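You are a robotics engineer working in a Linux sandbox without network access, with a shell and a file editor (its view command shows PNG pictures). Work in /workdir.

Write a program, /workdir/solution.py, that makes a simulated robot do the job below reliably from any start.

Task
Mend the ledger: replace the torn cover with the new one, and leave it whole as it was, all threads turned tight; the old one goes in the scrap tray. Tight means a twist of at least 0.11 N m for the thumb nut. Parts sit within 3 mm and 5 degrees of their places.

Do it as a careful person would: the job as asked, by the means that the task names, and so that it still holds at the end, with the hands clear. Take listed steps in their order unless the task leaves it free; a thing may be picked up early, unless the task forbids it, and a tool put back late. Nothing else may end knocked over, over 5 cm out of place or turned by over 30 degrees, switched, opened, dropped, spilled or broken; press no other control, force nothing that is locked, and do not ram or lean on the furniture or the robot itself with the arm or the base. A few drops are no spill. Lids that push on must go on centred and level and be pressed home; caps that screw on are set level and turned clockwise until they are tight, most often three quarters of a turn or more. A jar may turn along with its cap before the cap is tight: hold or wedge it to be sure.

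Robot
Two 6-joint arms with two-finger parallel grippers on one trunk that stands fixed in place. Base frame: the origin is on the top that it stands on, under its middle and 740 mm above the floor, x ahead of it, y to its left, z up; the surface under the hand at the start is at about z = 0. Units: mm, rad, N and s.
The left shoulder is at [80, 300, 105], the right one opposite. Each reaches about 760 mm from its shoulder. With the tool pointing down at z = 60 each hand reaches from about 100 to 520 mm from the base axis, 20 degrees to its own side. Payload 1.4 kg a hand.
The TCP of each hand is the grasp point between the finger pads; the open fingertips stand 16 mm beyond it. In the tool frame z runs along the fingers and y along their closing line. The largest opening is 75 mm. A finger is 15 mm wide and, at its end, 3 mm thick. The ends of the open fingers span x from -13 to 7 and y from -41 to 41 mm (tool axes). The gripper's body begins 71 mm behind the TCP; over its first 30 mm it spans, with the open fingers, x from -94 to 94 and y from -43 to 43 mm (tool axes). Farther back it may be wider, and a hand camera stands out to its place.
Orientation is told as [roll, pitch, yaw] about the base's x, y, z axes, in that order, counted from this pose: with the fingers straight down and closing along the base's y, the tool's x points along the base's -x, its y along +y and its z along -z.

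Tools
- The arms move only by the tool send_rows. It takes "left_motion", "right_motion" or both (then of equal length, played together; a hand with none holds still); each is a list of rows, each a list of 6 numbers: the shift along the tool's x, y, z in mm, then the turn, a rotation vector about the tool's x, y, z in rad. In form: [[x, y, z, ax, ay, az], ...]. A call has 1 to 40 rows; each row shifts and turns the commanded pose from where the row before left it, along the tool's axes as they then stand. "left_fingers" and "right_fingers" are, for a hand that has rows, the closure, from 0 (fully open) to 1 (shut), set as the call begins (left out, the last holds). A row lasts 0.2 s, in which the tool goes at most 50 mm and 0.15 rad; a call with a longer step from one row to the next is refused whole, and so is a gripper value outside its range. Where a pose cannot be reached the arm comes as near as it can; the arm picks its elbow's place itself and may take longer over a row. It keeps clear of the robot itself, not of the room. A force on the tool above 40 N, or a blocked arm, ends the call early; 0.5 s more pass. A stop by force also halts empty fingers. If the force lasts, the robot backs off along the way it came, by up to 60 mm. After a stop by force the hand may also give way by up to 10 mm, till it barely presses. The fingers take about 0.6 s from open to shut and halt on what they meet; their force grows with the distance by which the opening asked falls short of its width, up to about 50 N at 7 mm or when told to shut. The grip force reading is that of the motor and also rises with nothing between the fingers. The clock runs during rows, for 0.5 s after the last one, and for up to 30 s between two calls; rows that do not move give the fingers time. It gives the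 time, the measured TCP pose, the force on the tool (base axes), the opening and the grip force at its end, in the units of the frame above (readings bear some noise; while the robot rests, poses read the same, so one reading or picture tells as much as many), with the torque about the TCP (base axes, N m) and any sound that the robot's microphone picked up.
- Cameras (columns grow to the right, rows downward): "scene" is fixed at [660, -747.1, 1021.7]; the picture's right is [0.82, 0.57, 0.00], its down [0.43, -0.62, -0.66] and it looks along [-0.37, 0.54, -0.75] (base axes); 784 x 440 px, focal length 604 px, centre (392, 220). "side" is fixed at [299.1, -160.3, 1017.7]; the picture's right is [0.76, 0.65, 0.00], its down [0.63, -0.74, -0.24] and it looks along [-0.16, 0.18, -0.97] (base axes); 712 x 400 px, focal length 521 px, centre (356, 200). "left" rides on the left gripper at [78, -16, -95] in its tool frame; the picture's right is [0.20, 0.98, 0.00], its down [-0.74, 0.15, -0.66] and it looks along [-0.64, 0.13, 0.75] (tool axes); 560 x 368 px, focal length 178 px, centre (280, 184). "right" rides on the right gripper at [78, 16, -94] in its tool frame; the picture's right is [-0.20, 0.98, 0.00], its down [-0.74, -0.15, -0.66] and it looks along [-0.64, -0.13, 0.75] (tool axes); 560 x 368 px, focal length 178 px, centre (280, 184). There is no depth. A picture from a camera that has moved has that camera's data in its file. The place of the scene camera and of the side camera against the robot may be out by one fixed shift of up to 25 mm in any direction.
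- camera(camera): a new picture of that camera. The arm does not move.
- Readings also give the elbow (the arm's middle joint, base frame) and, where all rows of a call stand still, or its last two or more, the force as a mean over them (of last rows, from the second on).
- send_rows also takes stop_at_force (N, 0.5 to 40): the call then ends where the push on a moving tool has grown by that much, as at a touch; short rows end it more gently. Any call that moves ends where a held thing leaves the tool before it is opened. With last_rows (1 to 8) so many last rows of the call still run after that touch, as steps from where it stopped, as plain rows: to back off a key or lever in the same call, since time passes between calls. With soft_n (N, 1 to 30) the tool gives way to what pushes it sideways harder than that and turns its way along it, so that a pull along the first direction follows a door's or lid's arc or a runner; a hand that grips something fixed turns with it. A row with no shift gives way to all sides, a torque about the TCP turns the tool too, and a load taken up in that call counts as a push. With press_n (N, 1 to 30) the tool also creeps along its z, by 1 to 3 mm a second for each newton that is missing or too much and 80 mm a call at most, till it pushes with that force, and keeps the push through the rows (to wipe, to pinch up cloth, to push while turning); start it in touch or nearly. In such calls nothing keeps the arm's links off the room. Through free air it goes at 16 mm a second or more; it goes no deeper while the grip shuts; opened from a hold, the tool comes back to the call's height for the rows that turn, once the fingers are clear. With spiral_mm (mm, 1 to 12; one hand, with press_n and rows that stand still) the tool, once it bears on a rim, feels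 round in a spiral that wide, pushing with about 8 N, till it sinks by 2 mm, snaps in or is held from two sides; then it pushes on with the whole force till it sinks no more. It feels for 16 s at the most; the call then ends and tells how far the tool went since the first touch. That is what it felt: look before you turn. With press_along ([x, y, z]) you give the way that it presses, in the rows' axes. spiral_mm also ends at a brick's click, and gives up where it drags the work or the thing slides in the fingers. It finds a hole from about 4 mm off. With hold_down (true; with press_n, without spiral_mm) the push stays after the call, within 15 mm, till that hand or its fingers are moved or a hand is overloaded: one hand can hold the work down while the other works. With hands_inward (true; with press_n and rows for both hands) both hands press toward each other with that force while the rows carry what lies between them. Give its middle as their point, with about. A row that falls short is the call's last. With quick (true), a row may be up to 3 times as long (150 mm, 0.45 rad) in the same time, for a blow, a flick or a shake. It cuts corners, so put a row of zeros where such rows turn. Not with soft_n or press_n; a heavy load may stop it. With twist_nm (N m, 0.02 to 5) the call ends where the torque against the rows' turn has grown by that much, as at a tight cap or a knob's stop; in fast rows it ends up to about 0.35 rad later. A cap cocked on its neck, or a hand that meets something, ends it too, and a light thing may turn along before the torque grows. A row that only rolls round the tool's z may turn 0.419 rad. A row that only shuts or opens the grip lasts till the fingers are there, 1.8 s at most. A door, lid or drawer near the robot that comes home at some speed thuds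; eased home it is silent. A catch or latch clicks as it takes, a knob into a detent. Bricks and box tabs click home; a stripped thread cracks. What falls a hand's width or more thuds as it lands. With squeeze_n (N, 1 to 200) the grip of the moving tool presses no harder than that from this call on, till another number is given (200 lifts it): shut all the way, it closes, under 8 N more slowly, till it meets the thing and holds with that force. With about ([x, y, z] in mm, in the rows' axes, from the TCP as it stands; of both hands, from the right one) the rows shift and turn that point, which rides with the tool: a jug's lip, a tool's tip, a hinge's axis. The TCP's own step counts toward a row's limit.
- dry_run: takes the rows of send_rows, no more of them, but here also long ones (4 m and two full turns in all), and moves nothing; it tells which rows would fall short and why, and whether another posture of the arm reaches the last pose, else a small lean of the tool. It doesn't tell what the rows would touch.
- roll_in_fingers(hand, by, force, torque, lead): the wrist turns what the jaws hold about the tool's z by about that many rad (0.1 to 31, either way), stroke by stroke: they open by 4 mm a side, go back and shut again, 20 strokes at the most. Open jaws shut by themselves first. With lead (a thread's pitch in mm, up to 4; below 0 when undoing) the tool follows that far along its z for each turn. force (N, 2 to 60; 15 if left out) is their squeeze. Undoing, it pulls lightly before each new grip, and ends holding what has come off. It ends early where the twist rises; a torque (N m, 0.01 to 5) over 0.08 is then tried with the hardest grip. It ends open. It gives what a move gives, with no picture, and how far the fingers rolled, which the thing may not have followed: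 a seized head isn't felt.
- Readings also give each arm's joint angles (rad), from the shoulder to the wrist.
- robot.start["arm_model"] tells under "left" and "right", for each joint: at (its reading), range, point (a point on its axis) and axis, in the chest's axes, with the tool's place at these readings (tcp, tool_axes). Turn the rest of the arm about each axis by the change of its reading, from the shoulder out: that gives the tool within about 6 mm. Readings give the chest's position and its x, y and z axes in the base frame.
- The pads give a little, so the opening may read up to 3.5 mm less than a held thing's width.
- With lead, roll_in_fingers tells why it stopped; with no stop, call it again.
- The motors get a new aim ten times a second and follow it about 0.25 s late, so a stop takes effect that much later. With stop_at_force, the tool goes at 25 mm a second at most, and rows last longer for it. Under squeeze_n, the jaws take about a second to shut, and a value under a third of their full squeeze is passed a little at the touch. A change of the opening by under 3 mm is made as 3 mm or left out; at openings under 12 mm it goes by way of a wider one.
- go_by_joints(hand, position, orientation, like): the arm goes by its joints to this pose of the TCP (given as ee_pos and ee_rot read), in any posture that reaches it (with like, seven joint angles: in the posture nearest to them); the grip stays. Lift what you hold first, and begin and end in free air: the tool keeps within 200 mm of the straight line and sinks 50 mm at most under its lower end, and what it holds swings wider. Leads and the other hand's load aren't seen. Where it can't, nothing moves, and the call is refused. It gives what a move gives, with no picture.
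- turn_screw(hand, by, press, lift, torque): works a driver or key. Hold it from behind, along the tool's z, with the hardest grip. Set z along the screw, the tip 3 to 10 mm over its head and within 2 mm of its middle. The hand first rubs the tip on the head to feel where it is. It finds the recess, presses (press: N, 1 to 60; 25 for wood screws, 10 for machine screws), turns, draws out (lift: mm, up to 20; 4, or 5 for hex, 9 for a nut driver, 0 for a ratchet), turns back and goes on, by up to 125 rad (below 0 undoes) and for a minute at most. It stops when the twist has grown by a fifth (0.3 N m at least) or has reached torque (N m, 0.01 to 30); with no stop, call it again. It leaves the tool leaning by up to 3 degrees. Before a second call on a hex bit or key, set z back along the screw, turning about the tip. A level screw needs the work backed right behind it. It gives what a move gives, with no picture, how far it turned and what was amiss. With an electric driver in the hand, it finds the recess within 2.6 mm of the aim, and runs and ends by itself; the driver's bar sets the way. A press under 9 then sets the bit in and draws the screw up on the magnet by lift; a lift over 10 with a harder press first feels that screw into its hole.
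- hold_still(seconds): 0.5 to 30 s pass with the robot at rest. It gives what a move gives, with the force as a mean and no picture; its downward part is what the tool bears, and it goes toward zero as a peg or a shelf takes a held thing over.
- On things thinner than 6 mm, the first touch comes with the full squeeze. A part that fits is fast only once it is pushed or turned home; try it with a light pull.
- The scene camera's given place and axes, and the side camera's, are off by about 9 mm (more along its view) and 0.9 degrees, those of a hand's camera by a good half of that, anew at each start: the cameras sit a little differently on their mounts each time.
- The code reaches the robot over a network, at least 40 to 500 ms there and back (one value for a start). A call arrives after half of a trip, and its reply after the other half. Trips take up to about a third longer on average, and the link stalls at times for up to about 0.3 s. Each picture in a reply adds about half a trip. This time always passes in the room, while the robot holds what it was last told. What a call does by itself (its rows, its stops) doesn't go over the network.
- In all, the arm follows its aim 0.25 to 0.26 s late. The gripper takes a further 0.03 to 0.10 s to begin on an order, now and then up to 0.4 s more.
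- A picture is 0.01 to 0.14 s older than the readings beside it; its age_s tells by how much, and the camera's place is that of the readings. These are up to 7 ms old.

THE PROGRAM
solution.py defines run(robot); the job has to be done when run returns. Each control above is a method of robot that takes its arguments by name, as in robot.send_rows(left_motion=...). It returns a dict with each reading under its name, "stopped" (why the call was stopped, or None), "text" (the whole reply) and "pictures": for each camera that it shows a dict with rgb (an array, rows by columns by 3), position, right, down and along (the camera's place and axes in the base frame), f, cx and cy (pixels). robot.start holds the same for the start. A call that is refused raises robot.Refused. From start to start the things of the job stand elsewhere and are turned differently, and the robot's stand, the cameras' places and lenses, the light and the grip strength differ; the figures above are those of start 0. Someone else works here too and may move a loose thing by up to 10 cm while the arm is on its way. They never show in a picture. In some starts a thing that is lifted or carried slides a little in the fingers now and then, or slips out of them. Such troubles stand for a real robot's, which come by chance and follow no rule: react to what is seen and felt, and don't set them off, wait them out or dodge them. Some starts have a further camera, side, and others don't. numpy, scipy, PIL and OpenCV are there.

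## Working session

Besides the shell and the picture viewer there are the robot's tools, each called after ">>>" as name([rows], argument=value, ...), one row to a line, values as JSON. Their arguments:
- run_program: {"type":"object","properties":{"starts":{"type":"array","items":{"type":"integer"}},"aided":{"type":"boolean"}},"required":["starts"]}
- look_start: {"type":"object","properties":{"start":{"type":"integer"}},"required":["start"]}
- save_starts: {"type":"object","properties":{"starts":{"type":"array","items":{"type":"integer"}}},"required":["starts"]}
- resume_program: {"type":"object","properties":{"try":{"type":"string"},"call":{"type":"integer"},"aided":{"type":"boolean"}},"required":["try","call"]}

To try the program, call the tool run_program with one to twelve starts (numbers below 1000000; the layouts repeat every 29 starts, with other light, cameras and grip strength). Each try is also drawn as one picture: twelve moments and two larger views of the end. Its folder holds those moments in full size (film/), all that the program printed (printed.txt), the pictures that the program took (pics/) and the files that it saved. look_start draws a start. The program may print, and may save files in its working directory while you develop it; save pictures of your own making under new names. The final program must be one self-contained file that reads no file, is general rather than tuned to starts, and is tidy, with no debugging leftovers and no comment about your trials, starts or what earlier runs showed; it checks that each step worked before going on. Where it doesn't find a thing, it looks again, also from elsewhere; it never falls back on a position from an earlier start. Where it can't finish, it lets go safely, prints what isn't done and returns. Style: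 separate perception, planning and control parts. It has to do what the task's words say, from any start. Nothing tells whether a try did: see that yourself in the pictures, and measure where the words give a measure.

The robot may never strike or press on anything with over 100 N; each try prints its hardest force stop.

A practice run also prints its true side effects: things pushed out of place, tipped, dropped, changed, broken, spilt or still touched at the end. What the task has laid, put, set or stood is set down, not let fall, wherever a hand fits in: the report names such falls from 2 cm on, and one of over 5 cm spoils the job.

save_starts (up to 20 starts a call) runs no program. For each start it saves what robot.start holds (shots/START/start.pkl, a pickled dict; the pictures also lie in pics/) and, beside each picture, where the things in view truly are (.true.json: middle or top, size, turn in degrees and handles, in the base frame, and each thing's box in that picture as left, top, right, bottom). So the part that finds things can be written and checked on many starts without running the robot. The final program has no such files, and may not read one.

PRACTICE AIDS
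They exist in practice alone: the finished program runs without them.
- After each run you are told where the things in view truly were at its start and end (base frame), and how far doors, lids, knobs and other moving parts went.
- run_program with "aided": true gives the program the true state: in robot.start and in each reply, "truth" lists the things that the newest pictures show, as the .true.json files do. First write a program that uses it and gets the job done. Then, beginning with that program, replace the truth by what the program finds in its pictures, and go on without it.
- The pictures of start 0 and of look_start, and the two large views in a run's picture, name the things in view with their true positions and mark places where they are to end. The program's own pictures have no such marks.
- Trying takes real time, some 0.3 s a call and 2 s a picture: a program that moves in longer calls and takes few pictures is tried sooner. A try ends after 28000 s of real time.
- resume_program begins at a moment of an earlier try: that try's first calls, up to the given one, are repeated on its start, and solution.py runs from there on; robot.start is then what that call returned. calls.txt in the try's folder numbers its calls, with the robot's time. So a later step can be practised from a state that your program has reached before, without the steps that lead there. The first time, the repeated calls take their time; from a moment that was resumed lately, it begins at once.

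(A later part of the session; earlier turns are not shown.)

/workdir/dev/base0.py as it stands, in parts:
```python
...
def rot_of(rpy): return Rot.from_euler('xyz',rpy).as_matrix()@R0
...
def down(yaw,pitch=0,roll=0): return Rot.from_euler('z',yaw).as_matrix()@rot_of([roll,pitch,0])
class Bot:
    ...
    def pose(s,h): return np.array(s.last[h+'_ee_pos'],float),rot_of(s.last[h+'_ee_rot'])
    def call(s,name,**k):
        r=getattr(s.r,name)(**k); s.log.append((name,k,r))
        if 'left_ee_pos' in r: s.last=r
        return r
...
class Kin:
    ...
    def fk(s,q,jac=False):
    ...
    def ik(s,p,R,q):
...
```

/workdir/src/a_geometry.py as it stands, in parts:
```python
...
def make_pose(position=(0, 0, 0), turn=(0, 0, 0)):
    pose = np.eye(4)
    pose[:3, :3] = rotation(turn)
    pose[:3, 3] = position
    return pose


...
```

View /workdir/start0/pics/000_scene.png

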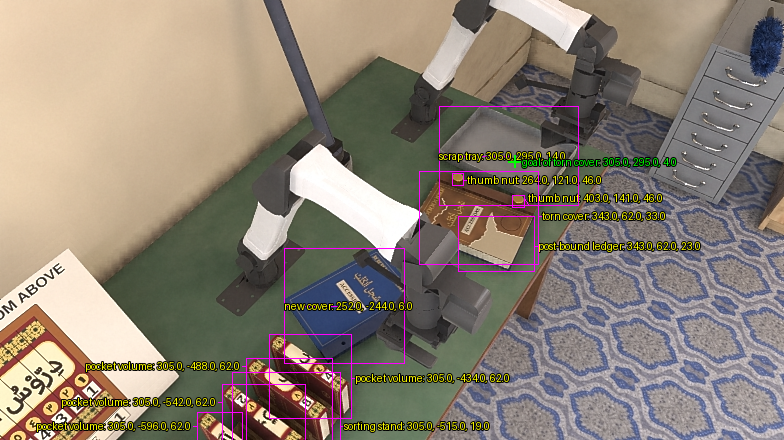

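View /workdir/start0/pics/000_side.png

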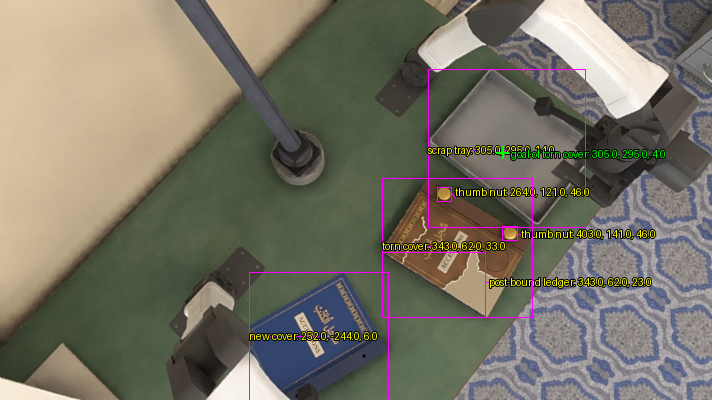

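```bash
cd /workdir; cat dev/layouts.py; python3 dev/layouts.py | head -70; cat shots/0/pics/*scene.true.json | head -c 3000; python3 -c "
import pickle
s=pickle.load(open('shots/0/start.pkl','rb'));print(s['arm_model']['left'])"
```

```text
import json,pickle,numpy as np
for s in range(40):
    t=json.load(open(f'shots/{s}/pics/000_scene.true.json'))['things']
    d=pickle.load(open(f'shots/{s}/start.pkl','rb'))
    print(s, list(d['pictures']), d['pictures']['scene']['position'], d['pictures']['scene']['f'], d['pictures']['side']['position'], d['left_ee_pos'], d['right_ee_pos'])
    for x in t:
        if x['name'] in ('post-bound ledger','new cover','thumb nut','scrap tray','torn cover'):
            print('    ',x['name'],x['centre'],x['size'],x['yaw'],x['foot_top_z'])
    print('     other:',[(x['name'],x.get('centre'),x['size']) for x in t if x['name'] not in ('post-bound ledger','new cover','thumb nut','scrap tray','torn cover','scrap')][:3])
0 ['scene', 'right', 'left', 'side'] [ 660.  -747.1 1021.7] 604.4 [ 299.1 -160.3 1017.7] [395.4, 297.0, 121.9] [395.1, -296.6, 123.6]
     post-bound ledger [343.0, 62.0, 23.0] [165.0, 225.0, 46.0] 98.0 [0.0, 46.0]
     new cover [252.0, -244.0, 6.0] [165.0, 225.0, 12.0] -20.0 [0.0, 12.0]
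     thumb nut [403.0, 141.0, 46.0] [24.0, 24.0, 14.0] 98.0 [39.0, 52.0]
     thumb nut [264.0, 121.0, 46.0] [24.0, 24.0, 14.0] 98.0 [39.0, 52.0]
     torn cover [343.0, 62.0, 33.0] [165.0, 225.0, 12.0] 98.0 [27.0, 39.0]
     scrap tray [305.0, 295.0, 14.0] [205.0, 265.0, 28.0] 90.0 [0.0, 28.0]
     other: [('pocket volume', [305.0, -434.0, 62.0], [22.0, 150.0, 103.0]), ('pocket volume', [305.0, -488.0, 62.0], [23.0, 150.0, 103.0]), ('sorting stand', [305.0, -515.0, 19.0], [205.0, 130.0, 38.0])]
1 ['scene', 'right', 'left', 'side'] [757.3 -12.  848.6] 579.4 [  57.3  -62.4 1062.3] [397.4, 296.4, 106.7] [397.0, -296.6, 122.3]
     post-bound ledger [212.0, -33.0, 23.0] [165.0, 225.0, 46.0] 79.0 [0.0, 46.0]
     new cover [282.0, -294.0, 6.0] [165.0, 225.0, 12.0] 77.0 [0.0, 12.0]
     thumb nut [294.0, 21.0, 46.0] [24.0, 24.0, 14.0] 79.0 [39.0, 52.0]
     thumb nut [157.0, 49.0, 46.0] [24.0, 24.0, 14.0] 79.0 [39.0, 52.0]
     torn cover [212.0, -33.0, 33.0] [165.0, 225.0, 12.0] 79.0 [27.0, 39.0]
     scrap tray [305.0, 245.0, 14.0] [205.0, 265.0, 28.0] 90.0 [0.0, 28.0]
     other: [('pocket volume', [305.0, -484.0, 62.0], [22.0, 150.0, 103.0]), ('pocket volume', [305.0, -538.0, 62.0], [23.0, 150.0, 103.0]), ('sorting stand', [305.0, -565.0, 19.0], [205.0, 130.0, 38.0])]
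2 ['scene', 'right', 'left', 'side'] [1255.4  281.   754. ] 604.4 [ 320.2  211.8 1022.8] [397.6, 296.3, 120.1] [387.8, -221.2, 123.3]
     post-bound ledger [286.0, 126.0, 23.0] [165.0, 225.0, 46.0] 98.0 [0.0, 46.0]
     new cover [238.0, -128.0, 6.0] [165.0, 225.0, 12.0] -119.0 [0.0, 12.0]
     thumb nut [346.0, 204.0, 46.0] [24.0, 24.0, 14.0] 98.0 [39.0, 52.0]
     thumb nut [207.0, 186.0, 46.0] [24.0, 24.0, 14.0] 98.0 [39.0, 52.0]
     torn cover [286.0, 126.0, 33.0] [165.0, 225.0, 12.0] 98.0 [27.0, 39.0]
     scrap tray [305.0, 395.0, 14.0] [205.0, 265.0, 28.0] 90.0 [0.0, 28.0]
     other: [('pocket volume', [305.0, -334.0, 62.0], [22.0, 150.0, 103.0]), ('pocket volume', [305.0, -388.0, 62.0], [23.0, 150.0, 103.0]), ('sorting stand', [305.0, -415.0, 19.0], [205.0, 130.0, 38.0])]
3 ['scene', 'right', 'left', 'side'] [ 814.9 -198.2  767.3] 570.7 [416.7 236.1 983.3] [396.4, 296.5, 121.6] [396.5, -296.3, 122.0]
     post-bound ledger [284.0, -14.0, 23.0] [165.0, 225.0, 46.0] 85.0 [0.0, 46.0]
     new cover [279.0, -272.0, 6.0] [165.0, 225.0, 12.0] 161.0 [0.0, 12.0]
     thumb nut [360.0, 50.0, 46.0] [24.0, 24.0, 14.0] 85.0 [39.0, 52.0]
     thumb nut [220.0, 61.0, 46.0] [24.0, 24.0, 14.0] 85.0 [39.0, 52.0]
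     torn cover [284.0, -14.0, 33.0] [165.0, 225.0, 12.0] 85.0 [27.0, 39.0]
     scrap tray [255.0, 245.0, 14.0] [205.0, 265.0, 28.0] 90.0 [0.0, 28.0]
     other: [('pocket volume', [255.0, -484.0, 62.0], [22.0, 150.0, 103.0]), ('pocket volume', [255.0, -538.0, 62.0], [23.0, 150.0, 103.0]), ('sorting stand', [255.0, -565.0, 19.0], [205.0, 130.0, 38.0])]
4 ['scene', 'right', 'left', 'side'] [953.8  19.7 619.5] 604.4 [ 173.2   30.6 1052.7] [398.1, 296.8, 118.2] [396.4, -296.2, 121.6]
     post-bound ledger [303.0, 22.0, 23.0] [165.0, 225.0, 46.0] 96.0 [0.0, 46.0]
     new cover [288.0, -268.0, 6.0] [165.0, 225.0, 12.0] -21.0 [0.0, 12.0]
     thumb nut [365.0, 99.0, 46.0] [24.0, 24.0, 14.0] 96.0 [39.0, 52.0]
     thumb nut [226.0, 83.0, 46.0] [24.0, 24.0, 14.0] 96.0 [39.0, 52.0]
     torn cover [303.0, 22.0, 33.0] [165.0, 225.0, 12.0] 96.0 [27.0, 39.0]
     scrap tray [255.0, 245.0, 14.0] [205.0, 265.0, 28.0] 90.0 [0.0, 28.0]
     other: [('pocket volume', [255.0, -484.0, 62.0], [22.0, 150.0, 103.0]), ('pocket volume', [255.0, -538.0, 62.0], [23.0, 150.0, 103.0]), ('sorting stand', [255.0, -565.0, 19.0], [205.0, 130.0, 38.0])]
5 ['scene', 'right', 'left', 'side'] [627.9 461.9 729.2] 604.4 [ 312.6   10.3 1051.9] [397.5, 296.2, 124.7] [397.5, -296.7, 122.2]
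     post-bound ledger [241.0, -78.0, 23.0] [165.0, 225.0, 46.0] 79.0 [0.0, 46.0]
     new cover [336.0, -324.0, 6.0] [165.0, 225.0, 12.0] 1.0 [0.0, 12.0]
     thumb nut [322.0, -23.0, 46.0] [24.0, 24.0, 14.0] 79.0 [39.0, 52.0]
     thumb nut [185.0, 3.0, 46.0] [24.0, 24.0, 14.0] 79.0 [39.0, 52.0]
     torn cover [241.0, -78.0, 33.0] [165.0, 225.0, 12.0] 79.0 [27.0, 39.0]
     scrap tray [305.0, 195.0, 14.0] [205.0, 265.0, 28.0] 90.0 [0.0, 28.0]
     other: [('pocket volume', [305.0, -534.0, 62.0], [22.0, 150.0, 103.0]), ('pocket volume', [305.0, -588.0, 62.0], [23.0, 150.0, 103.0]), ('sorting stand', [305.0, -615.0, 19.0], [205.0, 130.0, 38.0])]
6 ['scene', 'right', 'left', 'side'] [967.5  79.  612.9] 604.4 [ 336.6 -220.5 1047.6] [399.0, 296.2, 115.9] [397.2, -295.9, 121.8]
     post-bound ledger [224.0, 65.0, 23.0] [165.0, 225.0, 46.0] 99.0 [0.0, 46.0]
     new cover [287.0, -247.0, 6.0] [165.0, 225.0, 12.0] 131.0 [0.0, 12.0]
     thumb nut [282.0, 145.0, 46.0] [24.0, 24.0, 14.0] 99.0 [39.0, 52.0]
     thumb nut [144.0, 123.0, 46.0] [24.0, 24.0, 14.0] 99.0 [39.0, 52.0]
     torn cover [224.0, 65.0, 33.0] [165.0, 225.0, 12.0] 99.0 [27.0, 39.0]
     scrap tray [305.0, 295.0, 14.0] [205.0, 265.0, 28.0] 90.0 [0.0, 28.0]
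     other: [('pocket volume', [305.0, -434.0, 62.0], [22.0, 150.0, 103.0]), ('pocket volume', [305.0, -488.0, 62.0], [23.0, 150.0, 103.0]), ('sorting stand', [305.0, -515.0, 19.0], [205.0, 130.0, 38.0])]
7 ['scene', 'right', 'left', 'side'] [934.2  57.4 710.1] 604.4 [ 340.1 -139.9 1027. ] [396.2, 296.2, 128.8] [397.0, -296.0, 122.5]
     post-bound ledger [352.0, 44.0, 23.0] [165.0, 225.0, 46.0] 110.0 [0.0, 46.0]
     new cover [297.0, -221.0, 6.0] [165.0, 225.0, 12.0] -124.0 [0.0, 12.0]
     thumb nut [394.0, 133.0, 46.0] [24.0, 24.0, 14.0] 110.0 [39.0, 52.0]
     thumb nut [262.0, 86.0, 46.0] [24.0, 24.0, 14.0] 110.0 [39.0, 52.0]
     torn cover [352.0, 44.0, 33.0] [165.0, 225.0, 12.0] 110.0 [27.0, 39.0]
     scrap tray [305.0, 295.0, 14.0] [205.0, 265.0, 28.0] 90.0 [0.0, 28.0]
     other: [('pocket volume', [305.0, -434.0, 62.0], [22.0, 150.0, 103.0]), ('pocket volume', [305.0, -488.0, 62.0], [23.0, 150.0, 103.0]), ('sorting stand', [305.0, -515.0, 19.0], [205.0, 130.0, 38.0])]
8 ['scene', 'right', 'left', 'side'] [ 699.7 -413.4  797. ] 463.7 [ 198.7  205.8 1038.4] [396.5, 296.9, 114.8] [398.3, -295.9, 121.3]
     post-bound ledger [209.0, -4.0, 23.0] [165.0, 225.0, 46.0] 92.0 [0.0, 46.0]
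     new cover [278.0, -323.0, 6.0] [165.0, 225.0, 12.0] -172.0 [0.0, 12.0]
     thumb nut [277.0, 68.0, 46.0] [24.0, 24.0, 14.0] 92.0 [39.0, 52.0]
     thumb nut [137.0, 64.0, 46.0] [24.0, 24.0, 14.0] 92.0 [39.0, 52.0]
     torn cover [209.0, -4.0, 33.0] [165.0, 225.0, 12.0] 92.0 [27.0, 39.0]
{"time_s": 0.0, "things": [{"name": "post-bound ledger", "centre": [343.0, 62.0, 23.0], "size": [165.0, 225.0, 46.0], "yaw": 98.0, "tilt": 0, "foot_top_z": [0.0, 46.0], "box": [458, 216, 534, 271]}, {"name": "new cover", "centre": [252.0, -244.0, 6.0], "size": [165.0, 225.0, 12.0], "yaw": -20.0, "tilt": 0, "foot_top_z": [0.0, 12.0], "box": [284, 248, 404, 363]}, {"name": "thumb nut", "centre": [403.0, 141.0, 46.0], "size": [24.0, 24.0, 14.0], "yaw": 98.0, "tilt": 0, "foot_top_z": [39.0, 52.0], "box": [512, 195, 524, 207]}, {"name": "thumb nut", "centre": [264.0, 121.0, 46.0], "size": [24.0, 24.0, 14.0], "yaw": 98.0, "tilt": 0, "foot_top_z": [39.0, 52.0], "box": [452, 173, 463, 185]}, {"name": "torn cover", "centre": [343.0, 62.0, 33.0], "size": [165.0, 225.0, 12.0], "yaw": 98.0, "tilt": 0, "foot_top_z": [27.0, 39.0], "box": [419, 171, 538, 264]}, {"name": "scrap", "top": [305.0, 295.0, 4.0], "size": [199.0, 259.0], "yaw": 90.0}, {"name": "scrap tray", "centre": [305.0, 295.0, 14.0], "size": [205.0, 265.0, 28.0], "yaw": 90.0, "tilt": 0, "foot_top_z": [0.0, 28.0], "box": [439, 106, 578, 205]}, {"name": "pocket volume", "centre": [305.0, -434.0, 62.0], "size": [22.0, 150.0, 103.0], "yaw": 90.0, "tilt": 0, "foot_top_z": [10.0, 113.0], "box": [269, 334, 351, 418]}, {"name": "pocket volume", "centre": [305.0, -488.0, 62.0], "size": [23.0, 150.0, 103.0], "yaw": 90.0, "tilt": 0, "foot_top_z": [10.0, 113.0], "box": [246, 358, 332, 440]}, {"name": "sorting stand", "centre": [305.0, -515.0, 19.0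], "size": [205.0, 130.0, 38.0], "yaw": 90.0, "tilt": 0, "foot_top_z": [0.0, 38.0], "box": [232, 372, 340, 440]}, {"name": "pocket volume", "centre": [305.0, -542.0, 62.0], "size": [20.0, 150.0, 103.0], "yaw": -90.0, "tilt": 0, "foot_top_z": [10.0, 113.0], "box": [222, 384, 305, 440]}, {"name": "pocket volume", "centre": [305.0, -596.0, 62.0], "size": [19.0, 150.0, 103.0], "yaw": 90.0, "tilt": 0, "foot_top_z": [10.0, 113.0], "box": [197, 412, 242, 440]}]}{'at': [0.00646, 0.43825, 0.00017, 1.30446, 1.41686, 1.56853, 0.0082], 'range': [[-2.58309, 3.01942], [-1.53589, 2.05949], [0.0, 0.0], [0.03491, 3.05433], [-1.53589, 1.53589], [0.03491, 3.10669], [-2.05949, 2.05949]], 'point': [[60.0, 300.0, -40.9], [80.0, 299.8, 0.0], [80.0, 299.8, 0.0], [192.0, 299.1, 239.1], [443.7, 297.5, 256.3], [481.8, 297.2, 181.6], [441.7, 297.4, 147.0]], 'axis': [[0.0, 0.0, -1.0], [0.0065, 1.0, 0.0], [0.0, 0.0, 0.0], [0.0065, 1.0, 0.0], [0.0065, 1.0, 0.0], [0.9998, -0.0065, -0.018], [0.018, 0.0021, 0.9998]], 'slides': [False, False, False, False, False, False, False], 'tcp': [395.3, 297.1, 16.8], 'tool_axes': [[-0.9998, -0.0017, 0.018], [-0.0017, 1.0, -0.002], [-0.018, -0.0021, -0.9998]]}Traceback (most recent call last):
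  File "/workdir/dev/layouts.py", line 8, in <module>
    print('    ',x['name'],x['centre'],x['size'],x['yaw'],x['foot_top_z'])
    ~~~~~^^^^^^^^^^^^^^^^^^^^^^^^^^^^^^^^^^^^^^^^^^^^^^^^^^^^^^^^^^^^^^^^^
BrokenPipeError: [Errno 32] Broken pipe
```

```bash
cd /workdir; cat > dev/fric.py <<'E'
import sys,pickle; sys.path.insert(0,'dev')
from fit0 import *
from base0 import Kin,rot_of
np.set_printoptions(suppress=True,precision=1,linewidth=220)
def P4(p,R): T=np.eye(4);T[:3,:3]=R;T[:3,3]=p;return T
for run in('005_start4','005_start1','005_start12'):
  L=pickle.load(open(f'runs/{run}/log.pkl','rb'))
  for h in('left','right'):
    K=Kin(L[0][2],h);C=P4(np.array(L[0][2][h+'_ee_pos']),rot_of(L[0][2][h+'_ee_rot']))
    prev=np.array(L[0][2][h+'_joint angles'])[K.k];D=[];E=[];Q=[];D2=[];last=None
    for i,(n,kw,r) in enumerate(L):
        rows=kw.get(h+'_motion',[])
        if not rows: continue
        qs=[]
        for row in rows:
            C=C@make_pose(row[:3],row[3:]); qs.append(K.ik(C[:3,3],C[:3,:3],qs[-1] if qs else prev)[0])
        q=K.ik(np.array(r[h+'_ee_pos']),rot_of(r[h+'_ee_rot']),np.array(r[h+'_joint angles'])[K.k])[0]
        if len(rows)>1:
            k=len(rows)-4
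            D.append(qs[k]-(qs[k-1] if k>0 else prev));E.append(qs[-1]-q);Q.append(q)
        else: D2.append(q-prev)
        prev=q
    D=np.array(D)*1000;E=np.array(E)*1000
    print(run,h,'creep in 2nd call',np.abs(np.array(D2)*1000).mean(0))
    for j in range(6):
        p=D[:,j]>8;m=D[:,j]<-8
        print('   j',j,'plus',E[p,j].mean().round(1),E[p,j].std().round(1),'minus',E[m,j].mean().round(1),E[m,j].std().round(1))
    if run=='005_start4' and h=='left': print(np.c_[D,E].round(0))
E
python3 dev/fric.py
```

```text
005_start4 left creep in 2nd call [0.1 0.1 0.2 0.1 0.1 0.1]
   j 0 plus 4.7 1.1 minus -1.7 3.0
   j 1 plus 6.8 4.9 minus -8.5 2.9
   j 2 plus 7.6 3.1 minus -2.8 6.8
   j 3 plus 1.7 7.1 minus -8.7 3.1
   j 4 plus 3.3 1.4 minus -4.7 1.9
   j 5 plus 0.8 3.6 minus -7.5 2.9
[[   1.  -82.   86.   -5.   -0.    1.   -1.  -11.   15.   -5.   -0.    2.]
 [  76.   38.  -46.   10.   -3.   89.    2.   18.  -17.    9.   -4.    5.]
 [   4.  -12.    9.   -5.   -3. -113.    2.   -6.    5.   -4.   -3.   -4.]
 [ -22.   11.  -14.    2.    1.   95.   -5.    5.   -1.   -4.   -1.   -1.]
 [  -9.  -20.   42.  -23.  -11. -116.   -1.  -13.   11.   -8.   -2.   -4.]
 [   2.    0.   17.  -13.  -10.   84.    2.   -2.    8.  -11.   -8.    1.]
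 [  -8.  -10.   24.    1.  -20.  100.   -2.  -11.   10.   -4.   -5.   -2.]
 [  59.   -5.  -11.  -11.   84.   65.    5.  -12.    2.  -11.    4.    1.]
 [   3.  -12.   11.  -19.  -37. -103.    5.  -12.    8.   -3.   -4.   -5.]
 [ -36.   33.  -25.   35.  -20.   66.   -5.    1.    3.   -2.   -4.    2.]
 [  45.  -49.   19.  -18.   41.  142.    6.  -10.    5.   -5.    6.    2.]
 [ -11.    1.   10.  -12.   -4. -123.   -4.    1.   12.  -10.   -5.   -8.]
 [   1.  133. -133.   50.  -81.  -10.   -4.    4.    3.   -2.   -5.   -8.]
 [  -5.  -24.   30.    6.   13. -120.    1.   -3.    4.   -0.    4.   -5.]
 [  13.  -33.   28.  -21.    3.  -96.    5.   -7.    9.  -12.    4.   -9.]
 [  -9.  -18.   33.  -14.  -11.  106.   -1.   -6.    4.   -5.   -2.    0.]
 [ -47.   44.  -41.    2.  -10.   44.    5.    6.   -1.   -3.   -7.    8.]
 [  11.  -29.   41.  -31.   -4. -106.    4.  -10.   10.  -14.   -3.   -5.]
 [   9.  112. -170.  111.   11.  -64.    6.    7.  -11.    9.    2.   -5.]
 [  -8.  -30.   37.  -18.    8.  106.    0.   -7.    5.  -11.    2.    5.]
 [  11.   -4.   13.    1.   11. -104.    5.   -2.    6.   -3.    4.  -10.]
 [   6.  -41.   54.  -27.    3.  127.    1.   -6.    7.   -9.   -3.   -5.]
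 [  -5.   30.  -68.   32.   17. -121.   -1.    7.   -8.    6.    1.  -10.]
 [   8.  -25.   43.   -6.   -2. -113.    4.   -7.    5.   -5.   -3.  -11.]
 [  21.   29.  -42.    4.   30.  133.    5.    3.    1.  -11.    2.   -4.]
 [ -28.   13.  -45.   55.   -3. -130.   -3.    1.    7.  -10.   -2.  -11.]
 [   4.   55.    4.  -11.   33.  -28.    1.   12.   -4.   -6.    5.  -11.]
 [ -64.   -6.   -3.    5.   -2.   50.   -2.    0.   -1.   -3.   -6.   -2.]
 [  -2.   80.  -77.   -7.   -6.   -2.   -0.   10.   -8.    1.   -6.   -3.]]
005_start4 right creep in 2nd call [0.1 0.1 0.2 0.1 0.  0.1]
   j 0 plus 2.7 2.6 minus -1.5 3.5
   j 1 plus 9.6 5.2 minus -1.7 3.0
   j 2 plus 0.8 5.3 minus -8.4 6.4
   j 3 plus 1.5 3.0 minus -2.5 2.9
   j 4 plus 4.4 2.0 minus -4.0 1.7
   j 5 plus 4.1 3.7 minus -4.7 4.7
005_start1 left creep in 2nd call [0.1 0.2 0.3 0.3 0.1 0.1]
   j 0 plus 5.8 2.3 minus -0.7 2.6
   j 1 plus 4.9 9.5 minus -8.1 2.6
   j 2 plus 7.8 6.1 minus -6.4 16.7
   j 3 plus 4.0 13.5 minus -5.6 5.0
   j 4 plus 7.1 1.3 minus -4.1 2.5
   j 5 plus 2.6 3.6 minus -6.2 2.5
005_start1 right creep in 2nd call [0.1 0.1 0.1 0.1 0.  0.1]
   j 0 plus 3.7 4.8 minus -0.2 3.6
   j 1 plus 8.3 4.7 minus -2.9 3.7
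   j 2 plus 3.1 5.2 minus -8.2 5.7
   j 3 plus 4.6 2.7 minus -3.6 6.0
   j 4 plus 3.9 2.7 minus -2.9 2.1
   j 5 plus 9.3 5.2 minus -3.5 5.1
005_start12 left creep in 2nd call [0.1 0.2 0.5 0.3 0.  0.2]
   j 0 plus 2.1 2.1 minus -3.4 1.6
   j 1 plus 9.6 5.2 minus -5.9 3.9
   j 2 plus 1.6 8.3 minus -9.4 6.7
   j 3 plus 6.3 3.5 minus -5.4 3.8
   j 4 plus 0.8 2.2 minus -6.5 2.5
   j 5 plus 2.4 2.2 minus -7.4 3.4
005_start12 right creep in 2nd call [0.2 0.1 0.2 0.2 0.2 0.2]
   j 0 plus 5.6 4.2 minus -2.0 4.6
   j 1 plus 6.0 4.8 minus -4.9 3.4
   j 2 plus 2.1 5.1 minus -7.7 5.2
   j 3 plus 3.0 3.0 minus -0.0 3.8
   j 4 plus 7.6 2.9 minus -2.2 3.2
   j 5 plus 4.7 5.2 minus -4.8 6.0
```

```bash
cd /workdir; cat > dev/e3.py <<'E'
def run(robot):
    np.set_printoptions(suppress=True,precision=1,linewidth=200)
    b=Bot(robot); h='left'; K=Kin(robot.start,h); out=[]
    def qnow(): return K.ik(*b.pose(h),np.array(b.last[h+'_joint angles'])[K.k])[0]
    def goto(qs):
        rows=[]
        for q in qs:
            p,R=K.fk(q); rows+=b.rows(*b.cmd[h],p,R); b.cmd[h]=(p,R)
        b.call('send_rows',left_motion=rows); out.append((q.copy(),qnow(),b.last[h+'_contact_force'],b.last[h+'_moment']))
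    try:
        p=np.array([280,120,110.]);R=down(-0.6)
        b.cmd[h]=b.pose(h)
        b.call('send_rows',left_motion=b.rows(*b.cmd[h],p,R));b.cmd[h]=(p,R)
        q0=K.ik(p,R,qnow())[0]
        for s in list(range(0,13))+list(range(12,-13,-1))+list(range(-12,13)):
            goto([q0+.002*s])
        # decaying dither round random targets
        rng=np.random.default_rng(0)
        for k in range(10):
            q=q0+rng.normal(0,.01,6)
            amp=np.array([1,1.6,1.6,1.3,1,1.2])
            goto([q+amp*a for a in (.009,.009,-.008,-.008,.007,.007,-.006,-.006,.005,.005,-.004,-.004,.003,.003,-.002,0)])
    finally: pickle.dump(out,open('out.pkl','wb'))
E
cat dev/base0.py dev/e3.py > solution.py
```

```text
(no output)
```

>>> run_program(starts=[4,1], aided=true)

```text
start 4: the program ran to its end; ended at 88 s after 74 calls; force stops 0; side effects: none; picture: runs/006_start4/film.png
truly, at the start (base frame, mm): post-bound ledger middle [303.0, 22.0, 23.0], turned 96.0 degrees; new cover middle [288.0, -268.0, 6.0], turned -21.0 degrees; thumb nut middle [365.0, 99.0, 46.0], turned 96.0 degrees; thumb nut middle [226.0, 83.0, 46.0], turned 96.0 degrees; torn cover middle [303.0, 22.0, 33.0], turned 96.0 degrees; scrap top [255.0, 245.0, 4.0], turned 90.0 degrees; scrap tray middle [255.0, 245.0, 14.0], turned 90.0 degrees; pocket volume middle [255.0, -484.0, 62.0], turned 90.0 degrees; pocket volume middle [255.0, -538.0, 62.0], turned 90.0 degrees; sorting stand middle [255.0, -565.0, 19.0], turned 90.0 degrees; pocket volume middle [255.0, -592.0, 62.0], turned -90.0 degrees; pocket volume middle [255.0, -646.0, 62.0], turned 90.0 degrees
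truly, at the end (base frame, mm): post-bound ledger middle [303.0, 22.0, 23.0], turned 96.0 degrees; new cover middle [288.0, -268.0, 6.0], turned -21.0 degrees; thumb nut middle [365.0, 99.0, 46.0], turned 96.0 degrees; thumb nut middle [226.0, 83.0, 46.0], turned 96.0 degrees; torn cover middle [303.0, 22.0, 33.0], turned 96.0 degrees; scrap top [255.0, 245.0, 4.0], turned 90.0 degrees; scrap tray middle [255.0, 245.0, 14.0], turned 90.0 degrees; pocket volume middle [255.0, -484.0, 62.0], turned 90.0 degrees; pocket volume middle [255.0, -538.0, 62.0], turned 90.0 degrees; sorting stand middle [255.0, -565.0, 19.0], turned 90.0 degrees; pocket volume middle [255.0, -592.0, 62.0], turned -90.0 degrees; pocket volume middle [255.0, -646.0, 62.0], turned 90.0 degrees

start 1: the program ran to its end; ended at 100 s after 74 calls; force stops 0; side effects: none; picture: runs/006_start1/film.png
truly, at the start (base frame, mm): post-bound ledger middle [212.0, -33.0, 23.0], turned 79.0 degrees; new cover middle [282.0, -294.0, 6.0], turned 77.0 degrees; thumb nut middle [294.0, 21.0, 46.0], turned 79.0 degrees; thumb nut middle [157.0, 49.0, 46.0], turned 79.0 degrees; torn cover middle [212.0, -33.0, 33.0], turned 79.0 degrees; scrap top [305.0, 245.0, 4.0], turned 90.0 degrees; scrap tray middle [305.0, 245.0, 14.0], turned 90.0 degrees; pocket volume middle [305.0, -484.0, 62.0], turned 90.0 degrees; pocket volume middle [305.0, -538.0, 62.0], turned 90.0 degrees; sorting stand middle [305.0, -565.0, 19.0], turned 90.0 degrees; pocket volume middle [305.0, -592.0, 62.0], turned -90.0 degrees; pocket volume middle [305.0, -646.0, 62.0], turned 90.0 degrees
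truly, at the end (base frame, mm): post-bound ledger middle [212.0, -33.0, 23.0], turned 79.0 degrees; new cover middle [282.0, -294.0, 6.0], turned 77.0 degrees; thumb nut middle [294.0, 21.0, 46.0], turned 79.0 degrees; thumb nut middle [157.0, 49.0, 46.0], turned 79.0 degrees; torn cover middle [212.0, -33.0, 33.0], turned 79.0 degrees; scrap top [305.0, 245.0, 4.0], turned 90.0 degrees; scrap tray middle [305.0, 245.0, 14.0], turned 90.0 degrees; pocket volume middle [305.0, -484.0, 62.0], turned 90.0 degrees; pocket volume middle [305.0, -538.0, 62.0], turned 90.0 degrees; sorting stand middle [305.0, -565.0, 19.0], turned 90.0 degrees; pocket volume middle [305.0, -592.0, 62.0], turned -90.0 degrees; pocket volume middle [305.0, -646.0, 62.0], turned 90.0 degrees
```

```bash
cd /workdir; python3 -c "
import pickle,numpy as np
np.set_printoptions(suppress=True,precision=1,linewidth=200)
for s in (4,1):
    o=pickle.load(open(f'runs/006_start{s}/out.pkl','rb'));q0=o[0][0]
    for i,(qc,q,F,M) in enumerate(o):
        if i<63 and (s==1 and i%3): continue
        print(i,((qc-q0)*1000)[0].round(0),((qc-q)*1000),((q-q0)*1000) if i<63 else '',F,M)
"
```

```text
0 0.0 [ 5.5 -0.3 -6.7  3.3  4.3  2.5] [-5.5  0.3  6.7 -3.3 -4.3 -2.5] [1.0, 0.7, 0.2] [0.01, 0.02, -0.01]
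1 2.0 [ 5.1  0.7 -4.   0.5  4.7  2.1] [-3.1  1.3  6.   1.5 -2.7 -0.1] [-0.1, 0.7, -0.1] [0.04, 0.03, -0.02]
2 4.0 [ 5.2  3.7 -2.9  4.3  6.5  2.2] [-1.2  0.3  6.9 -0.3 -2.5  1.8] [-0.4, 1.0, 0.3] [0.0, -0.01, -0.01]
3 6.0 [ 6.5  4.5 -0.5  5.   6.7  3.5] [-0.5  1.5  6.5  1.  -0.7  2.5] [0.9, 0.7, 0.9] [0.01, -0.02, 0.0]
4 8.0 [4.1 5.5 0.2 3.6 0.2 1.1] [3.9 2.5 7.8 4.4 7.8 6.9] [0.6, -0.1, -0.2] [-0.03, -0.02, -0.02]
5 10.0 [5.8 7.7 0.9 3.7 2.4 2.9] [4.2 2.3 9.1 6.3 7.6 7.1] [-0.3, 0.0, -0.4] [-0.01, -0.03, -0.01]
6 12.0 [ 4.6  2.7  2.8 -1.4  2.7  1.7] [ 7.4  9.3  9.2 13.4  9.3 10.3] [0.7, -0.2, 0.8] [-0.05, 0.02, -0.02]
7 14.0 [ 6.4  6.2 -1.4  3.3  4.8  3.4] [ 7.6  7.8 15.4 10.7  9.2 10.6] [3.2, -1.2, 1.4] [0.04, -0.02, -0.01]
8 16.0 [ 4.8  7.7 -1.5  2.4  1.4  1.9] [11.2  8.3 17.5 13.6 14.6 14.1] [0.7, -0.7, 1.5] [0.01, 0.03, 0.01]
9 18.0 [ 3.9  6.2 -2.5  2.6  1.3  1. ] [14.1 11.8 20.5 15.4 16.7 17. ] [-1.6, 2.3, -1.5] [-0.04, 0.04, -0.05]
10 20.0 [ 3.2  6.8 -2.8  2.9 -0.2  2.3] [16.8 13.2 22.8 17.1 20.2 17.7] [1.5, 0.1, 0.6] [-0.02, 0.03, 0.0]
11 22.0 [ 6.9  9.2 -0.9  4.8  3.7  6. ] [15.1 12.8 22.9 17.2 18.3 16. ] [0.6, 0.7, 0.5] [0.02, -0.02, 0.02]
12 24.0 [ 5.5  6.5 -0.2  2.4  4.   2.6] [18.5 17.5 24.2 21.6 20.  21.4] [-0.5, -0.5, 0.2] [0.03, -0.02, -0.01]
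13 24.0 [5.8 4.9 1.3 0.5 4.1 3. ] [18.2 19.1 22.7 23.5 19.9 21. ] [0.1, -0.3, 0.7] [0.01, -0.02, 0.02]
14 22.0 [ 4.7  2.9 -0.2 -1.9  2.1  1.8] [17.3 19.1 22.2 23.9 19.9 20.2] [0.8, -1.9, 0.7] [0.01, 0.01, 0.0]
15 20.0 [ 3.4  0.9 -1.8 -4.3  0.1 -1.4] [16.6 19.1 21.8 24.3 19.9 21.4] [0.0, 0.7, -1.2] [-0.01, -0.03, -0.02]
16 18.0 [ 2.2 -0.8 -1.4 -4.  -2.4 -2.7] [15.8 18.8 19.4 22.  20.4 20.7] [0.9, -1.2, 0.5] [0.0, 0.03, 0.01]
17 16.0 [-0.9 -2.9 -3.6 -3.6 -4.7 -1.8] [16.9 18.9 19.6 19.6 20.7 17.8] [0.3, 0.0, 0.7] [0.06, 0.01, 0.03]
18 14.0 [-0.  -2.6 -5.7 -0.6 -4.4 -2.9] [14.  16.6 19.7 14.6 18.4 16.9] [0.5, -0.9, 0.2] [0.03, 0.03, 0.0]
19 12.0 [-2.2 -3.1 -5.1 -2.7 -6.8 -5.1] [14.2 15.1 17.1 14.7 18.8 17.1] [-0.5, 0.7, -0.5] [-0.02, -0.02, 0.03]
20 10.0 [-1.5 -3.5 -3.3  0.2 -5.8 -4.5] [11.5 13.5 13.3  9.8 15.8 14.5] [0.5, -1.2, -0.4] [0.05, -0.02, 0.01]
21 8.0 [-3.2 -6.6 -3.2 -2.8 -7.8 -6.2] [11.2 14.6 11.2 10.8 15.8 14.2] [-1.6, 0.8, -1.3] [0.0, -0.01, 0.01]
22 6.0 [-2.4 -3.1 -0.2  1.5 -3.4 -3.3] [8.4 9.1 6.2 4.5 9.4 9.3] [2.9, -2.7, 2.6] [0.02, 0.02, 0.03]
23 4.0 [-3.2 -5.7 -1.9 -2.2 -5.2 -6.2] [ 7.2  9.7  5.9  6.2  9.2 10.2] [-0.9, 0.4, -1.0] [-0.01, -0.03, -0.03]
24 2.0 [-1.4 -3.5 -4.1  1.1 -4.  -4.4] [3.4 5.5 6.1 0.9 6.  6.4] [-0.9, 1.5, -0.4] [-0.02, -0.01, 0.04]
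25 0.0 [-4.2 -5.7  0.5 -2.4 -6.4 -7.2] [ 4.2  5.7 -0.5  2.4  6.4  7.2] [-0.9, 0.6, -0.6] [-0.05, -0.05, 0.03]
26 -2.0 [-0.9 -7.5  2.4 -2.9 -1.8 -5.9] [-1.1  5.5 -4.4  0.9 -0.2  3.9] [1.6, -1.8, -0.3] [-0.01, 0.0, 0.02]
27 -4.0 [ -2.4 -10.    1.4  -5.5  -4.8  -7.4] [-1.6  6.  -5.4  1.5  0.8  3.4] [-0.2, 0.6, -1.1] [-0.02, -0.02, 0.02]
28 -6.0 [-1.4 -6.6 -0.1 -6.1 -2.4 -6.4] [-4.6  0.6 -5.9  0.1 -3.6  0.4] [-0.8, 1.1, -0.2] [-0.01, 0.01, 0.02]
29 -8.0 [-1.8 -1.9 -2.1 -3.6 -2.   2.2] [ -6.2  -6.1  -5.9  -4.4  -6.  -10.2] [0.2, 0.3, 0.8] [0.0, -0.02, 0.04]
30 -10.0 [-0.7 -5.1 -1.  -7.5 -4.   3.3] [ -9.3  -4.9  -9.   -2.5  -6.  -13.3] [-0.6, -1.0, -0.5] [0.01, 0.0, -0.01]
31 -12.0 [-1.2 -3.2 -1.5 -7.7 -2.3  4.8] [-10.8  -8.8 -10.5  -4.3  -9.7 -16.8] [-1.7, 1.5, -1.3] [0.03, -0.03, 0.0]
32 -14.0 [ 0.5  0.2 -2.  -4.6 -4.   4.5] [-14.5 -14.2 -12.   -9.4 -10.  -18.5] [0.5, -0.8, -0.2] [0.04, 0.01, 0.05]
33 -16.0 [-1.5 -1.8 -3.6 -7.  -6.   2.5] [-14.5 -14.2 -12.4  -9.  -10.  -18.5] [-0.1, -0.6, -0.2] [-0.03, -0.01, 0.01]
34 -18.0 [-0.6 -1.4 -5.7 -2.1 -4.4  3.4] [-17.4 -16.6 -12.3 -15.9 -13.6 -21.4] [0.1, 0.3, -0.4] [0.07, 0.0, -0.01]
35 -20.0 [-1.6  1.  -5.3 -3.8 -5.7  2.4] [-18.4 -21.  -14.7 -16.2 -14.3 -22.4] [-0.2, -0.7, 0.4] [0.04, 0.0, 0.03]
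36 -22.0 [-0.3  1.7 -7.8 -3.9 -3.8  1.7] [-21.7 -23.7 -14.2 -18.1 -18.2 -23.7] [1.4, -0.6, -0.2] [0.02, -0.02, 0.01]
37 -24.0 [-3.3 -2.1 -2.2 -5.8 -6.   0.8] [-20.7 -21.9 -21.8 -18.2 -18.  -24.8] [-2.1, 2.2, -2.1] [0.01, -0.04, -0.04]
38 -24.0 [-1.1 -0.2 -0.9 -4.9 -4.4 -1. ] [-22.9 -23.8 -23.1 -19.1 -19.6 -23. ] [-0.7, 0.6, 0.4] [0.01, 0.02, 0.03]
39 -22.0 [-2.   1.6 -0.2 -1.5 -4.3  2.1] [-20.  -23.6 -21.8 -20.5 -17.7 -24.1] [1.0, -1.0, 1.1] [0.0, -0.01, 0.01]
40 -20.0 [-1.6  2.3 -4.4  2.1 -2.   4.5] [-18.4 -22.3 -15.6 -22.1 -18.  -24.5] [-1.5, 1.1, 0.2] [0.0, 0.0, -0.02]
41 -18.0 [ 0.8  4.4 -2.9  4.7  1.8  2.8] [-18.8 -22.4 -15.1 -22.7 -19.8 -20.8] [0.2, 0.9, 0.7] [0.03, 0.03, 0.01]
42 -16.0 [ 1.9  2.6 -0.4  2.9  3.1  3.9] [-17.9 -18.6 -15.6 -18.9 -19.1 -19.9] [0.0, 0.2, 0.5] [0.03, -0.01, -0.07]
43 -14.0 [ 3.2  3.8 -0.2  4.3  1.3  5.3] [-17.2 -17.8 -13.8 -18.3 -15.3 -19.3] [1.2, -0.2, 0.8] [0.0, -0.01, -0.01]
44 -12.0 [5.  4.7 0.3 5.  4.5 7.1] [-17.  -16.7 -12.3 -17.  -16.5 -19.1] [-1.3, 1.0, 1.2] [0.0, -0.01, -0.05]
45 -10.0 [ 2.3  1.1  0.6 -1.   2.2  6.4] [-12.3 -11.1 -10.6  -9.  -12.2 -16.4] [-0.8, 0.9, -1.4] [0.0, 0.01, 0.0]
46 -8.0 [4.  3.3 1.4 3.1 4.2 8. ] [-12.  -11.3  -9.4 -11.1 -12.2 -16. ] [0.0, 0.4, 1.3] [-0.02, -0.01, -0.02]
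47 -6.0 [ 0.5  1.   0.9 -0.5 -0.2  4.5] [ -6.5  -7.   -6.9  -5.5  -5.8 -10.5] [2.6, -1.0, 0.7] [0.0, 0.02, -0.04]
48 -4.0 [ 1.6  2.2 -0.1  0.2  0.1  7.6] [ -5.6  -6.2  -3.9  -4.2  -4.1 -11.6] [-0.2, 0.6, -0.7] [-0.05, 0.03, -0.02]
49 -2.0 [-0.6  5.3 -5.7  1.6 -0.5 -1.6] [-1.4 -7.3  3.7 -3.6 -1.5 -0.4] [-2.3, 3.0, -1.1] [-0.06, -0.03, -0.02]
50 0.0 [ 1.4  7.2 -4.5  4.2 -0.5  0.4] [-1.4 -7.2  4.5 -4.2  0.5 -0.4] [-1.1, 1.8, -0.6] [-0.01, 0.01, -0.02]
51 2.0 [ 3.   6.4 -1.7  2.4  3.9  2. ] [-1.  -4.4  3.7 -0.4 -1.9  0. ] [1.5, -0.9, 0.8] [0.01, 0.01, -0.03]
52 4.0 [4.9 5.  0.3 1.7 4.4 1.9] [-0.9 -1.   3.7  2.3 -0.4  2.1] [-2.0, 1.5, -0.6] [0.0, -0.02, 0.01]
53 6.0 [ 1.7  4.  -2.8  2.5  2.1  0.7] [4.3 2.  8.8 3.5 3.9 5.3] [-2.3, 3.6, -2.0] [-0.04, 0.0, 0.0]
54 8.0 [ 1.3  2.   0.1  1.2  0.7 -1.7] [6.7 6.  7.9 6.8 7.3 9.7] [-0.8, 1.3, -0.3] [-0.01, 0.0, -0.02]
55 10.0 [-1.8  4.7 -3.5  1.9  0.3 -2.8] [11.8  5.3 13.5  8.1  9.7 12.8] [-2.1, 1.6, -1.9] [-0.05, -0.02, -0.05]
56 12.0 [ 2.7  3.9 -1.2  0.6  4.9 -2.3] [ 9.3  8.1 13.2 11.4  7.1 14.3] [-2.0, 1.1, -1.2] [0.02, -0.05, -0.02]
57 14.0 [ 1.   6.4  0.5  3.8  0.8 -2. ] [13.   7.6 13.5 10.2 13.2 16. ] [0.1, 0.6, 0.7] [-0.02, -0.02, -0.06]
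58 16.0 [3.9 6.2 1.1 1.2 1.5 0.9] [12.1  9.8 14.9 14.8 14.5 15.1] [-1.0, 0.1, -0.4] [-0.06, 0.01, -0.01]
59 18.0 [5.7 6.9 0.7 3.  4.8 2.7] [12.3 11.1 17.3 15.  13.2 15.3] [0.2, 0.3, 0.0] [-0.02, 0.03, 0.01]
60 20.0 [ 4.3  5.2 -1.8  2.9  3.8  3.4] [15.7 14.8 21.8 17.1 16.2 16.6] [-0.5, 0.8, 0.5] [-0.04, 0.03, -0.02]
61 22.0 [ 6.7  6.6 -1.   4.8  6.   5.8] [15.3 15.4 23.  17.2 16.  16.2] [0.8, -0.6, 1.4] [-0.07, 0.0, 0.02]
62 24.0 [3.7 6.6 2.  2.9 1.8 0.8] [20.3 17.4 22.  21.1 22.2 23.2] [0.5, 0.2, 1.1] [-0.03, -0.02, 0.01]
63 1.0 [ 0.4  1.1 -0.2 -1.5 -0.8 -0.3]  [1.2, -0.6, 0.6] [-0.01, -0.02, 0.02]
64 13.0 [ 2.6  0.7 -0.7  1.4 -0.1 -1. ]  [0.6, 1.1, 0.2] [-0.03, -0.03, -0.02]
65 -23.0 [ 3.5 -4.3  4.2 -3.4  0.3  2.6]  [1.0, -0.5, 0.1] [0.02, 0.01, 0.05]
66 4.0 [-0.1  4.4 -5.5  2.4  0.1 -0.7]  [-1.3, 0.5, -0.2] [0.0, 0.04, 0.02]
67 9.0 [ 1.8 -1.4 -1.3  4.5  1.1 -1. ]  [-0.4, -0.4, 1.2] [-0.01, -0.02, 0.0]
68 -10.0 [ 2.6  3.2  0.3 -2.1 -1.8 -0.8]  [0.6, -0.3, 0.1] [0.01, -0.02, 0.02]
69 -7.0 [-0.3 -2.4  2.5 -2.7 -1.4 -0.6]  [-0.6, 1.1, 0.0] [-0.01, 0.0, 0.0]
70 13.0 [ 2.5  3.6 -4.3 -0.6 -2.7  1.6]  [0.1, 0.5, 0.4] [-0.01, 0.0, -0.01]
71 18.0 [  5.4   8.5 -13.7   0.9   0.6   4.9]  [-0.4, -0.4, -1.2] [0.03, 0.0, -0.01]
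72 -13.0 [ 2.   4.2 -5.2  0.8 -3.8  3.3]  [0.5, 0.6, 1.2] [0.0, 0.0, -0.02]
0 0.0 [  9.5  -3.5 -10.1   9.1   7.3   6.5] [-9.5  3.5 10.1 -9.1 -7.3 -6.5] [1.1, -0.3, -0.2] [-0.01, 0.01, -0.01]
3 6.0 [ 7.3  1.8 -7.  13.   3.7  6.3] [-1.3  4.2 13.  -7.   2.3 -0.3] [0.6, 0.1, 1.1] [-0.04, -0.02, -0.03]
6 12.0 [ 9.   5.3 -3.8  6.   7.2  7.1] [ 3.   6.7 15.8  6.   4.8  4.9] [-0.2, 0.3, 0.6] [-0.01, 0.01, -0.02]
9 18.0 [ 3.6  3.4 -1.1  4.2  4.1  3.7] [14.4 14.6 19.1 13.8 13.9 14.3] [0.2, 0.3, -0.2] [0.04, 0.04, -0.01]
12 24.0 [ 3.2  6.5 -3.3  3.9  7.1  2.4] [20.8 17.5 27.3 20.1 16.9 21.6] [2.3, -1.3, 0.8] [0.0, 0.0, 0.02]
15 20.0 [ 0.3  1.6 -5.8  1.3  3.9 -0.5] [19.7 18.4 25.8 18.7 16.1 20.5] [0.2, 0.6, 0.1] [0.02, 0.01, 0.02]
18 14.0 [-1.5 -2.6 -2.1  3.  -3.1 -2.4] [15.5 16.6 16.1 11.  17.1 16.4] [0.4, -1.0, -0.1] [0.0, 0.0, 0.01]
21 8.0 [-3.2 -5.7 -1.  -3.6 -5.  -6.1] [11.2 13.7  9.  11.6 13.  14.1] [-0.4, -1.1, -0.5] [0.0, -0.02, -0.01]
24 2.0 [-1.8 -4.4 -6.8 -0.5 -5.6 -6.8] [3.8 6.4 8.8 2.5 7.6 8.8] [-0.6, -0.9, -1.2] [0.04, 0.01, -0.03]
27 -4.0 [ 3.3 -7.8 -4.6 -4.5 -1.7  5.3] [-7.3  3.8  0.6  0.5 -2.3 -9.3] [0.5, -0.1, -0.2] [0.05, 0.0, 0.0]
30 -10.0 [ 2.9 -2.7 -3.1 -2.6 -1.3  4. ] [-12.9  -7.3  -6.9  -7.4  -8.7 -14. ] [-0.3, -0.4, -1.4] [-0.02, -0.01, 0.04]
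33 -16.0 [-2.7 -4.6 -0.3  0.8 -2.6 -0.7] [-13.3 -11.4 -15.7 -16.8 -13.4 -15.3] [0.2, 0.3, 0.4] [0.01, 0.0, 0.01]
36 -22.0 [-4.1 -4.1 -1.8 -3.1 -6.2 -4. ] [-17.9 -17.9 -20.2 -18.9 -15.8 -18. ] [-1.0, 0.9, -1.1] [-0.01, 0.0, 0.0]
39 -22.0 [-0.5  1.  -1.6 -3.2 -0.2 -0.4] [-21.5 -23.  -20.4 -18.8 -21.8 -21.6] [-0.3, 0.3, -0.4] [0.03, -0.03, 0.0]
42 -16.0 [ 6.7  4.7  1.4 -1.   4.3  6.8] [-22.7 -20.7 -17.4 -15.  -20.3 -22.8] [-0.6, 0.5, -0.2] [-0.02, 0.0, 0.02]
45 -10.0 [6.2 7.4 3.5 2.2 6.6 8.2] [-16.2 -17.4 -13.5 -12.2 -16.6 -18.2] [2.0, 0.4, 1.4] [0.02, 0.03, -0.02]
48 -4.0 [ 5.3  7.3 -7.1  2.7  9.1  7.3] [ -9.3 -11.3   3.1  -6.7 -13.1 -11.3] [-3.3, 2.0, -0.9] [-0.03, 0.0, 0.03]
51 2.0 [ 4.   6.4 -2.1  2.   5.  10. ] [-2.  -4.4  4.1  0.  -3.  -8. ] [-0.9, 0.7, 1.4] [0.01, 0.03, -0.05]
54 8.0 [ 4.3  1.8 -1.5  4.1  2.5  3.3] [3.7 6.2 9.5 3.9 5.5 4.7] [-1.4, 1.8, -0.6] [-0.07, -0.01, -0.06]
57 14.0 [5.7 0.6 5.  0.5 5.  2.8] [ 8.3 13.4  9.  13.5  9.  11.2] [0.3, 1.3, -0.4] [0.0, -0.03, -0.04]
60 20.0 [6.  3.1 4.7 1.9 8.5 3.1] [14.  16.9 15.3 18.1 11.5 16.9] [1.6, -0.6, 0.2] [-0.05, 0.02, 0.01]
63 1.0 [ 2.8 -0.5  3.3 -3.2  2.1  4.1]  [0.0, 0.4, -1.4] [0.01, -0.02, 0.01]
64 13.0 [ 4.1  3.9  2.1 -1.8 -0.2  4.5]  [-0.8, 1.2, 0.4] [0.05, -0.03, -0.03]
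65 -23.0 [ 2.3  1.5 -2.8  3.6 -2.   5.4]  [1.0, -0.1, -0.1] [0.01, 0.0, -0.01]
66 4.0 [ 3.7  0.7 -3.6  7.1 -0.2  3.2]  [-0.3, 0.7, 0.3] [-0.01, -0.01, 0.0]
67 9.0 [ 3.8  3.9 -2.7  0.4 -0.8  3. ]  [0.5, -0.7, 0.0] [-0.01, 0.02, 0.0]
68 -10.0 [ 7.9  7.2 -7.5 -1.2 -0.6  7.5]  [-1.2, -0.3, -1.0] [-0.04, -0.01, -0.02]
69 -7.0 [ 4.1  1.8 -2.8 -0.4  0.5  1.8]  [-2.0, 2.2, -1.9] [0.01, 0.0, 0.0]
70 13.0 [ 3.7  1.2 -3.7 -0.3  3.4  6.8]  [1.2, -0.5, -0.3] [0.0, 0.02, -0.02]
71 18.0 [ 6.2  4.6 -3.5 -1.4  1.3  5.7]  [-2.5, 2.4, -1.7] [-0.03, -0.07, 0.04]
72 -13.0 [ 8.1 -0.   1.8 -1.7  3.1  6.4]  [-2.9, 1.9, -1.5] [-0.01, -0.02, -0.03]
```

```bash
cd /workdir; cat dev/mont.py; python3 - <<'E'
import pickle,cv2,numpy as np
ims=[]
for s,h in ((0,'left'),(3,'right')):
    d=pickle.load(open(f'shots/{s}/start.pkl','rb'))['pictures'][h]
    ims.append(d['rgb'][150:300,180:380])
L=pickle.load(open('runs/005_start1/log.pkl','rb'))
P=[r['pictures'][k['camera']] for n,k,r in L if n=='camera']
ims+= [P[3]['rgb'][150:300,180:380],P[30]['rgb'][150:300,180:380]]
ims=[cv2.resize((255*(np.asarray(i)/255.)**.6).astype(np.uint8)[:,:,::-1].copy(),None,fx=4,fy=4,interpolation=cv2.INTER_CUBIC) for i in ims]
cv2.imwrite('view/fing.png',np.vstack([np.hstack(ims[:2]),np.hstack(ims[2:])]))
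E
```

```text
import sys,cv2,numpy as np
def mont(files,out,cols=3,scale=1.0,labels=None):
    ims=[cv2.imread(f) if isinstance(f,str) else f for f in files]
    ims=[cv2.resize(i,None,fx=scale,fy=scale,interpolation=cv2.INTER_CUBIC if scale>1 else cv2.INTER_AREA) for i in ims]
    h=max(i.shape[0] for i in ims); w=max(i.shape[1] for i in ims)
    rows=(len(ims)+cols-1)//cols
    o=np.zeros((rows*h,cols*w,3),np.uint8)
    for k,i in enumerate(ims):
        r,c=divmod(k,cols)
        o[r*h:r*h+i.shape[0],c*w:c*w+i.shape[1]]=i
        lab=labels[k] if labels else (files[k][-28:] if isinstance(files[k],str) else str(k))
        cv2.putText(o,str(lab),(c*w+4,r*h+14),0,0.5,(0,255,255),1)
    cv2.imwrite(out,o)
if __name__=='__main__':
    mont(sys.argv[4:],sys.argv[1],int(sys.argv[2]),float(sys.argv[3]))
```

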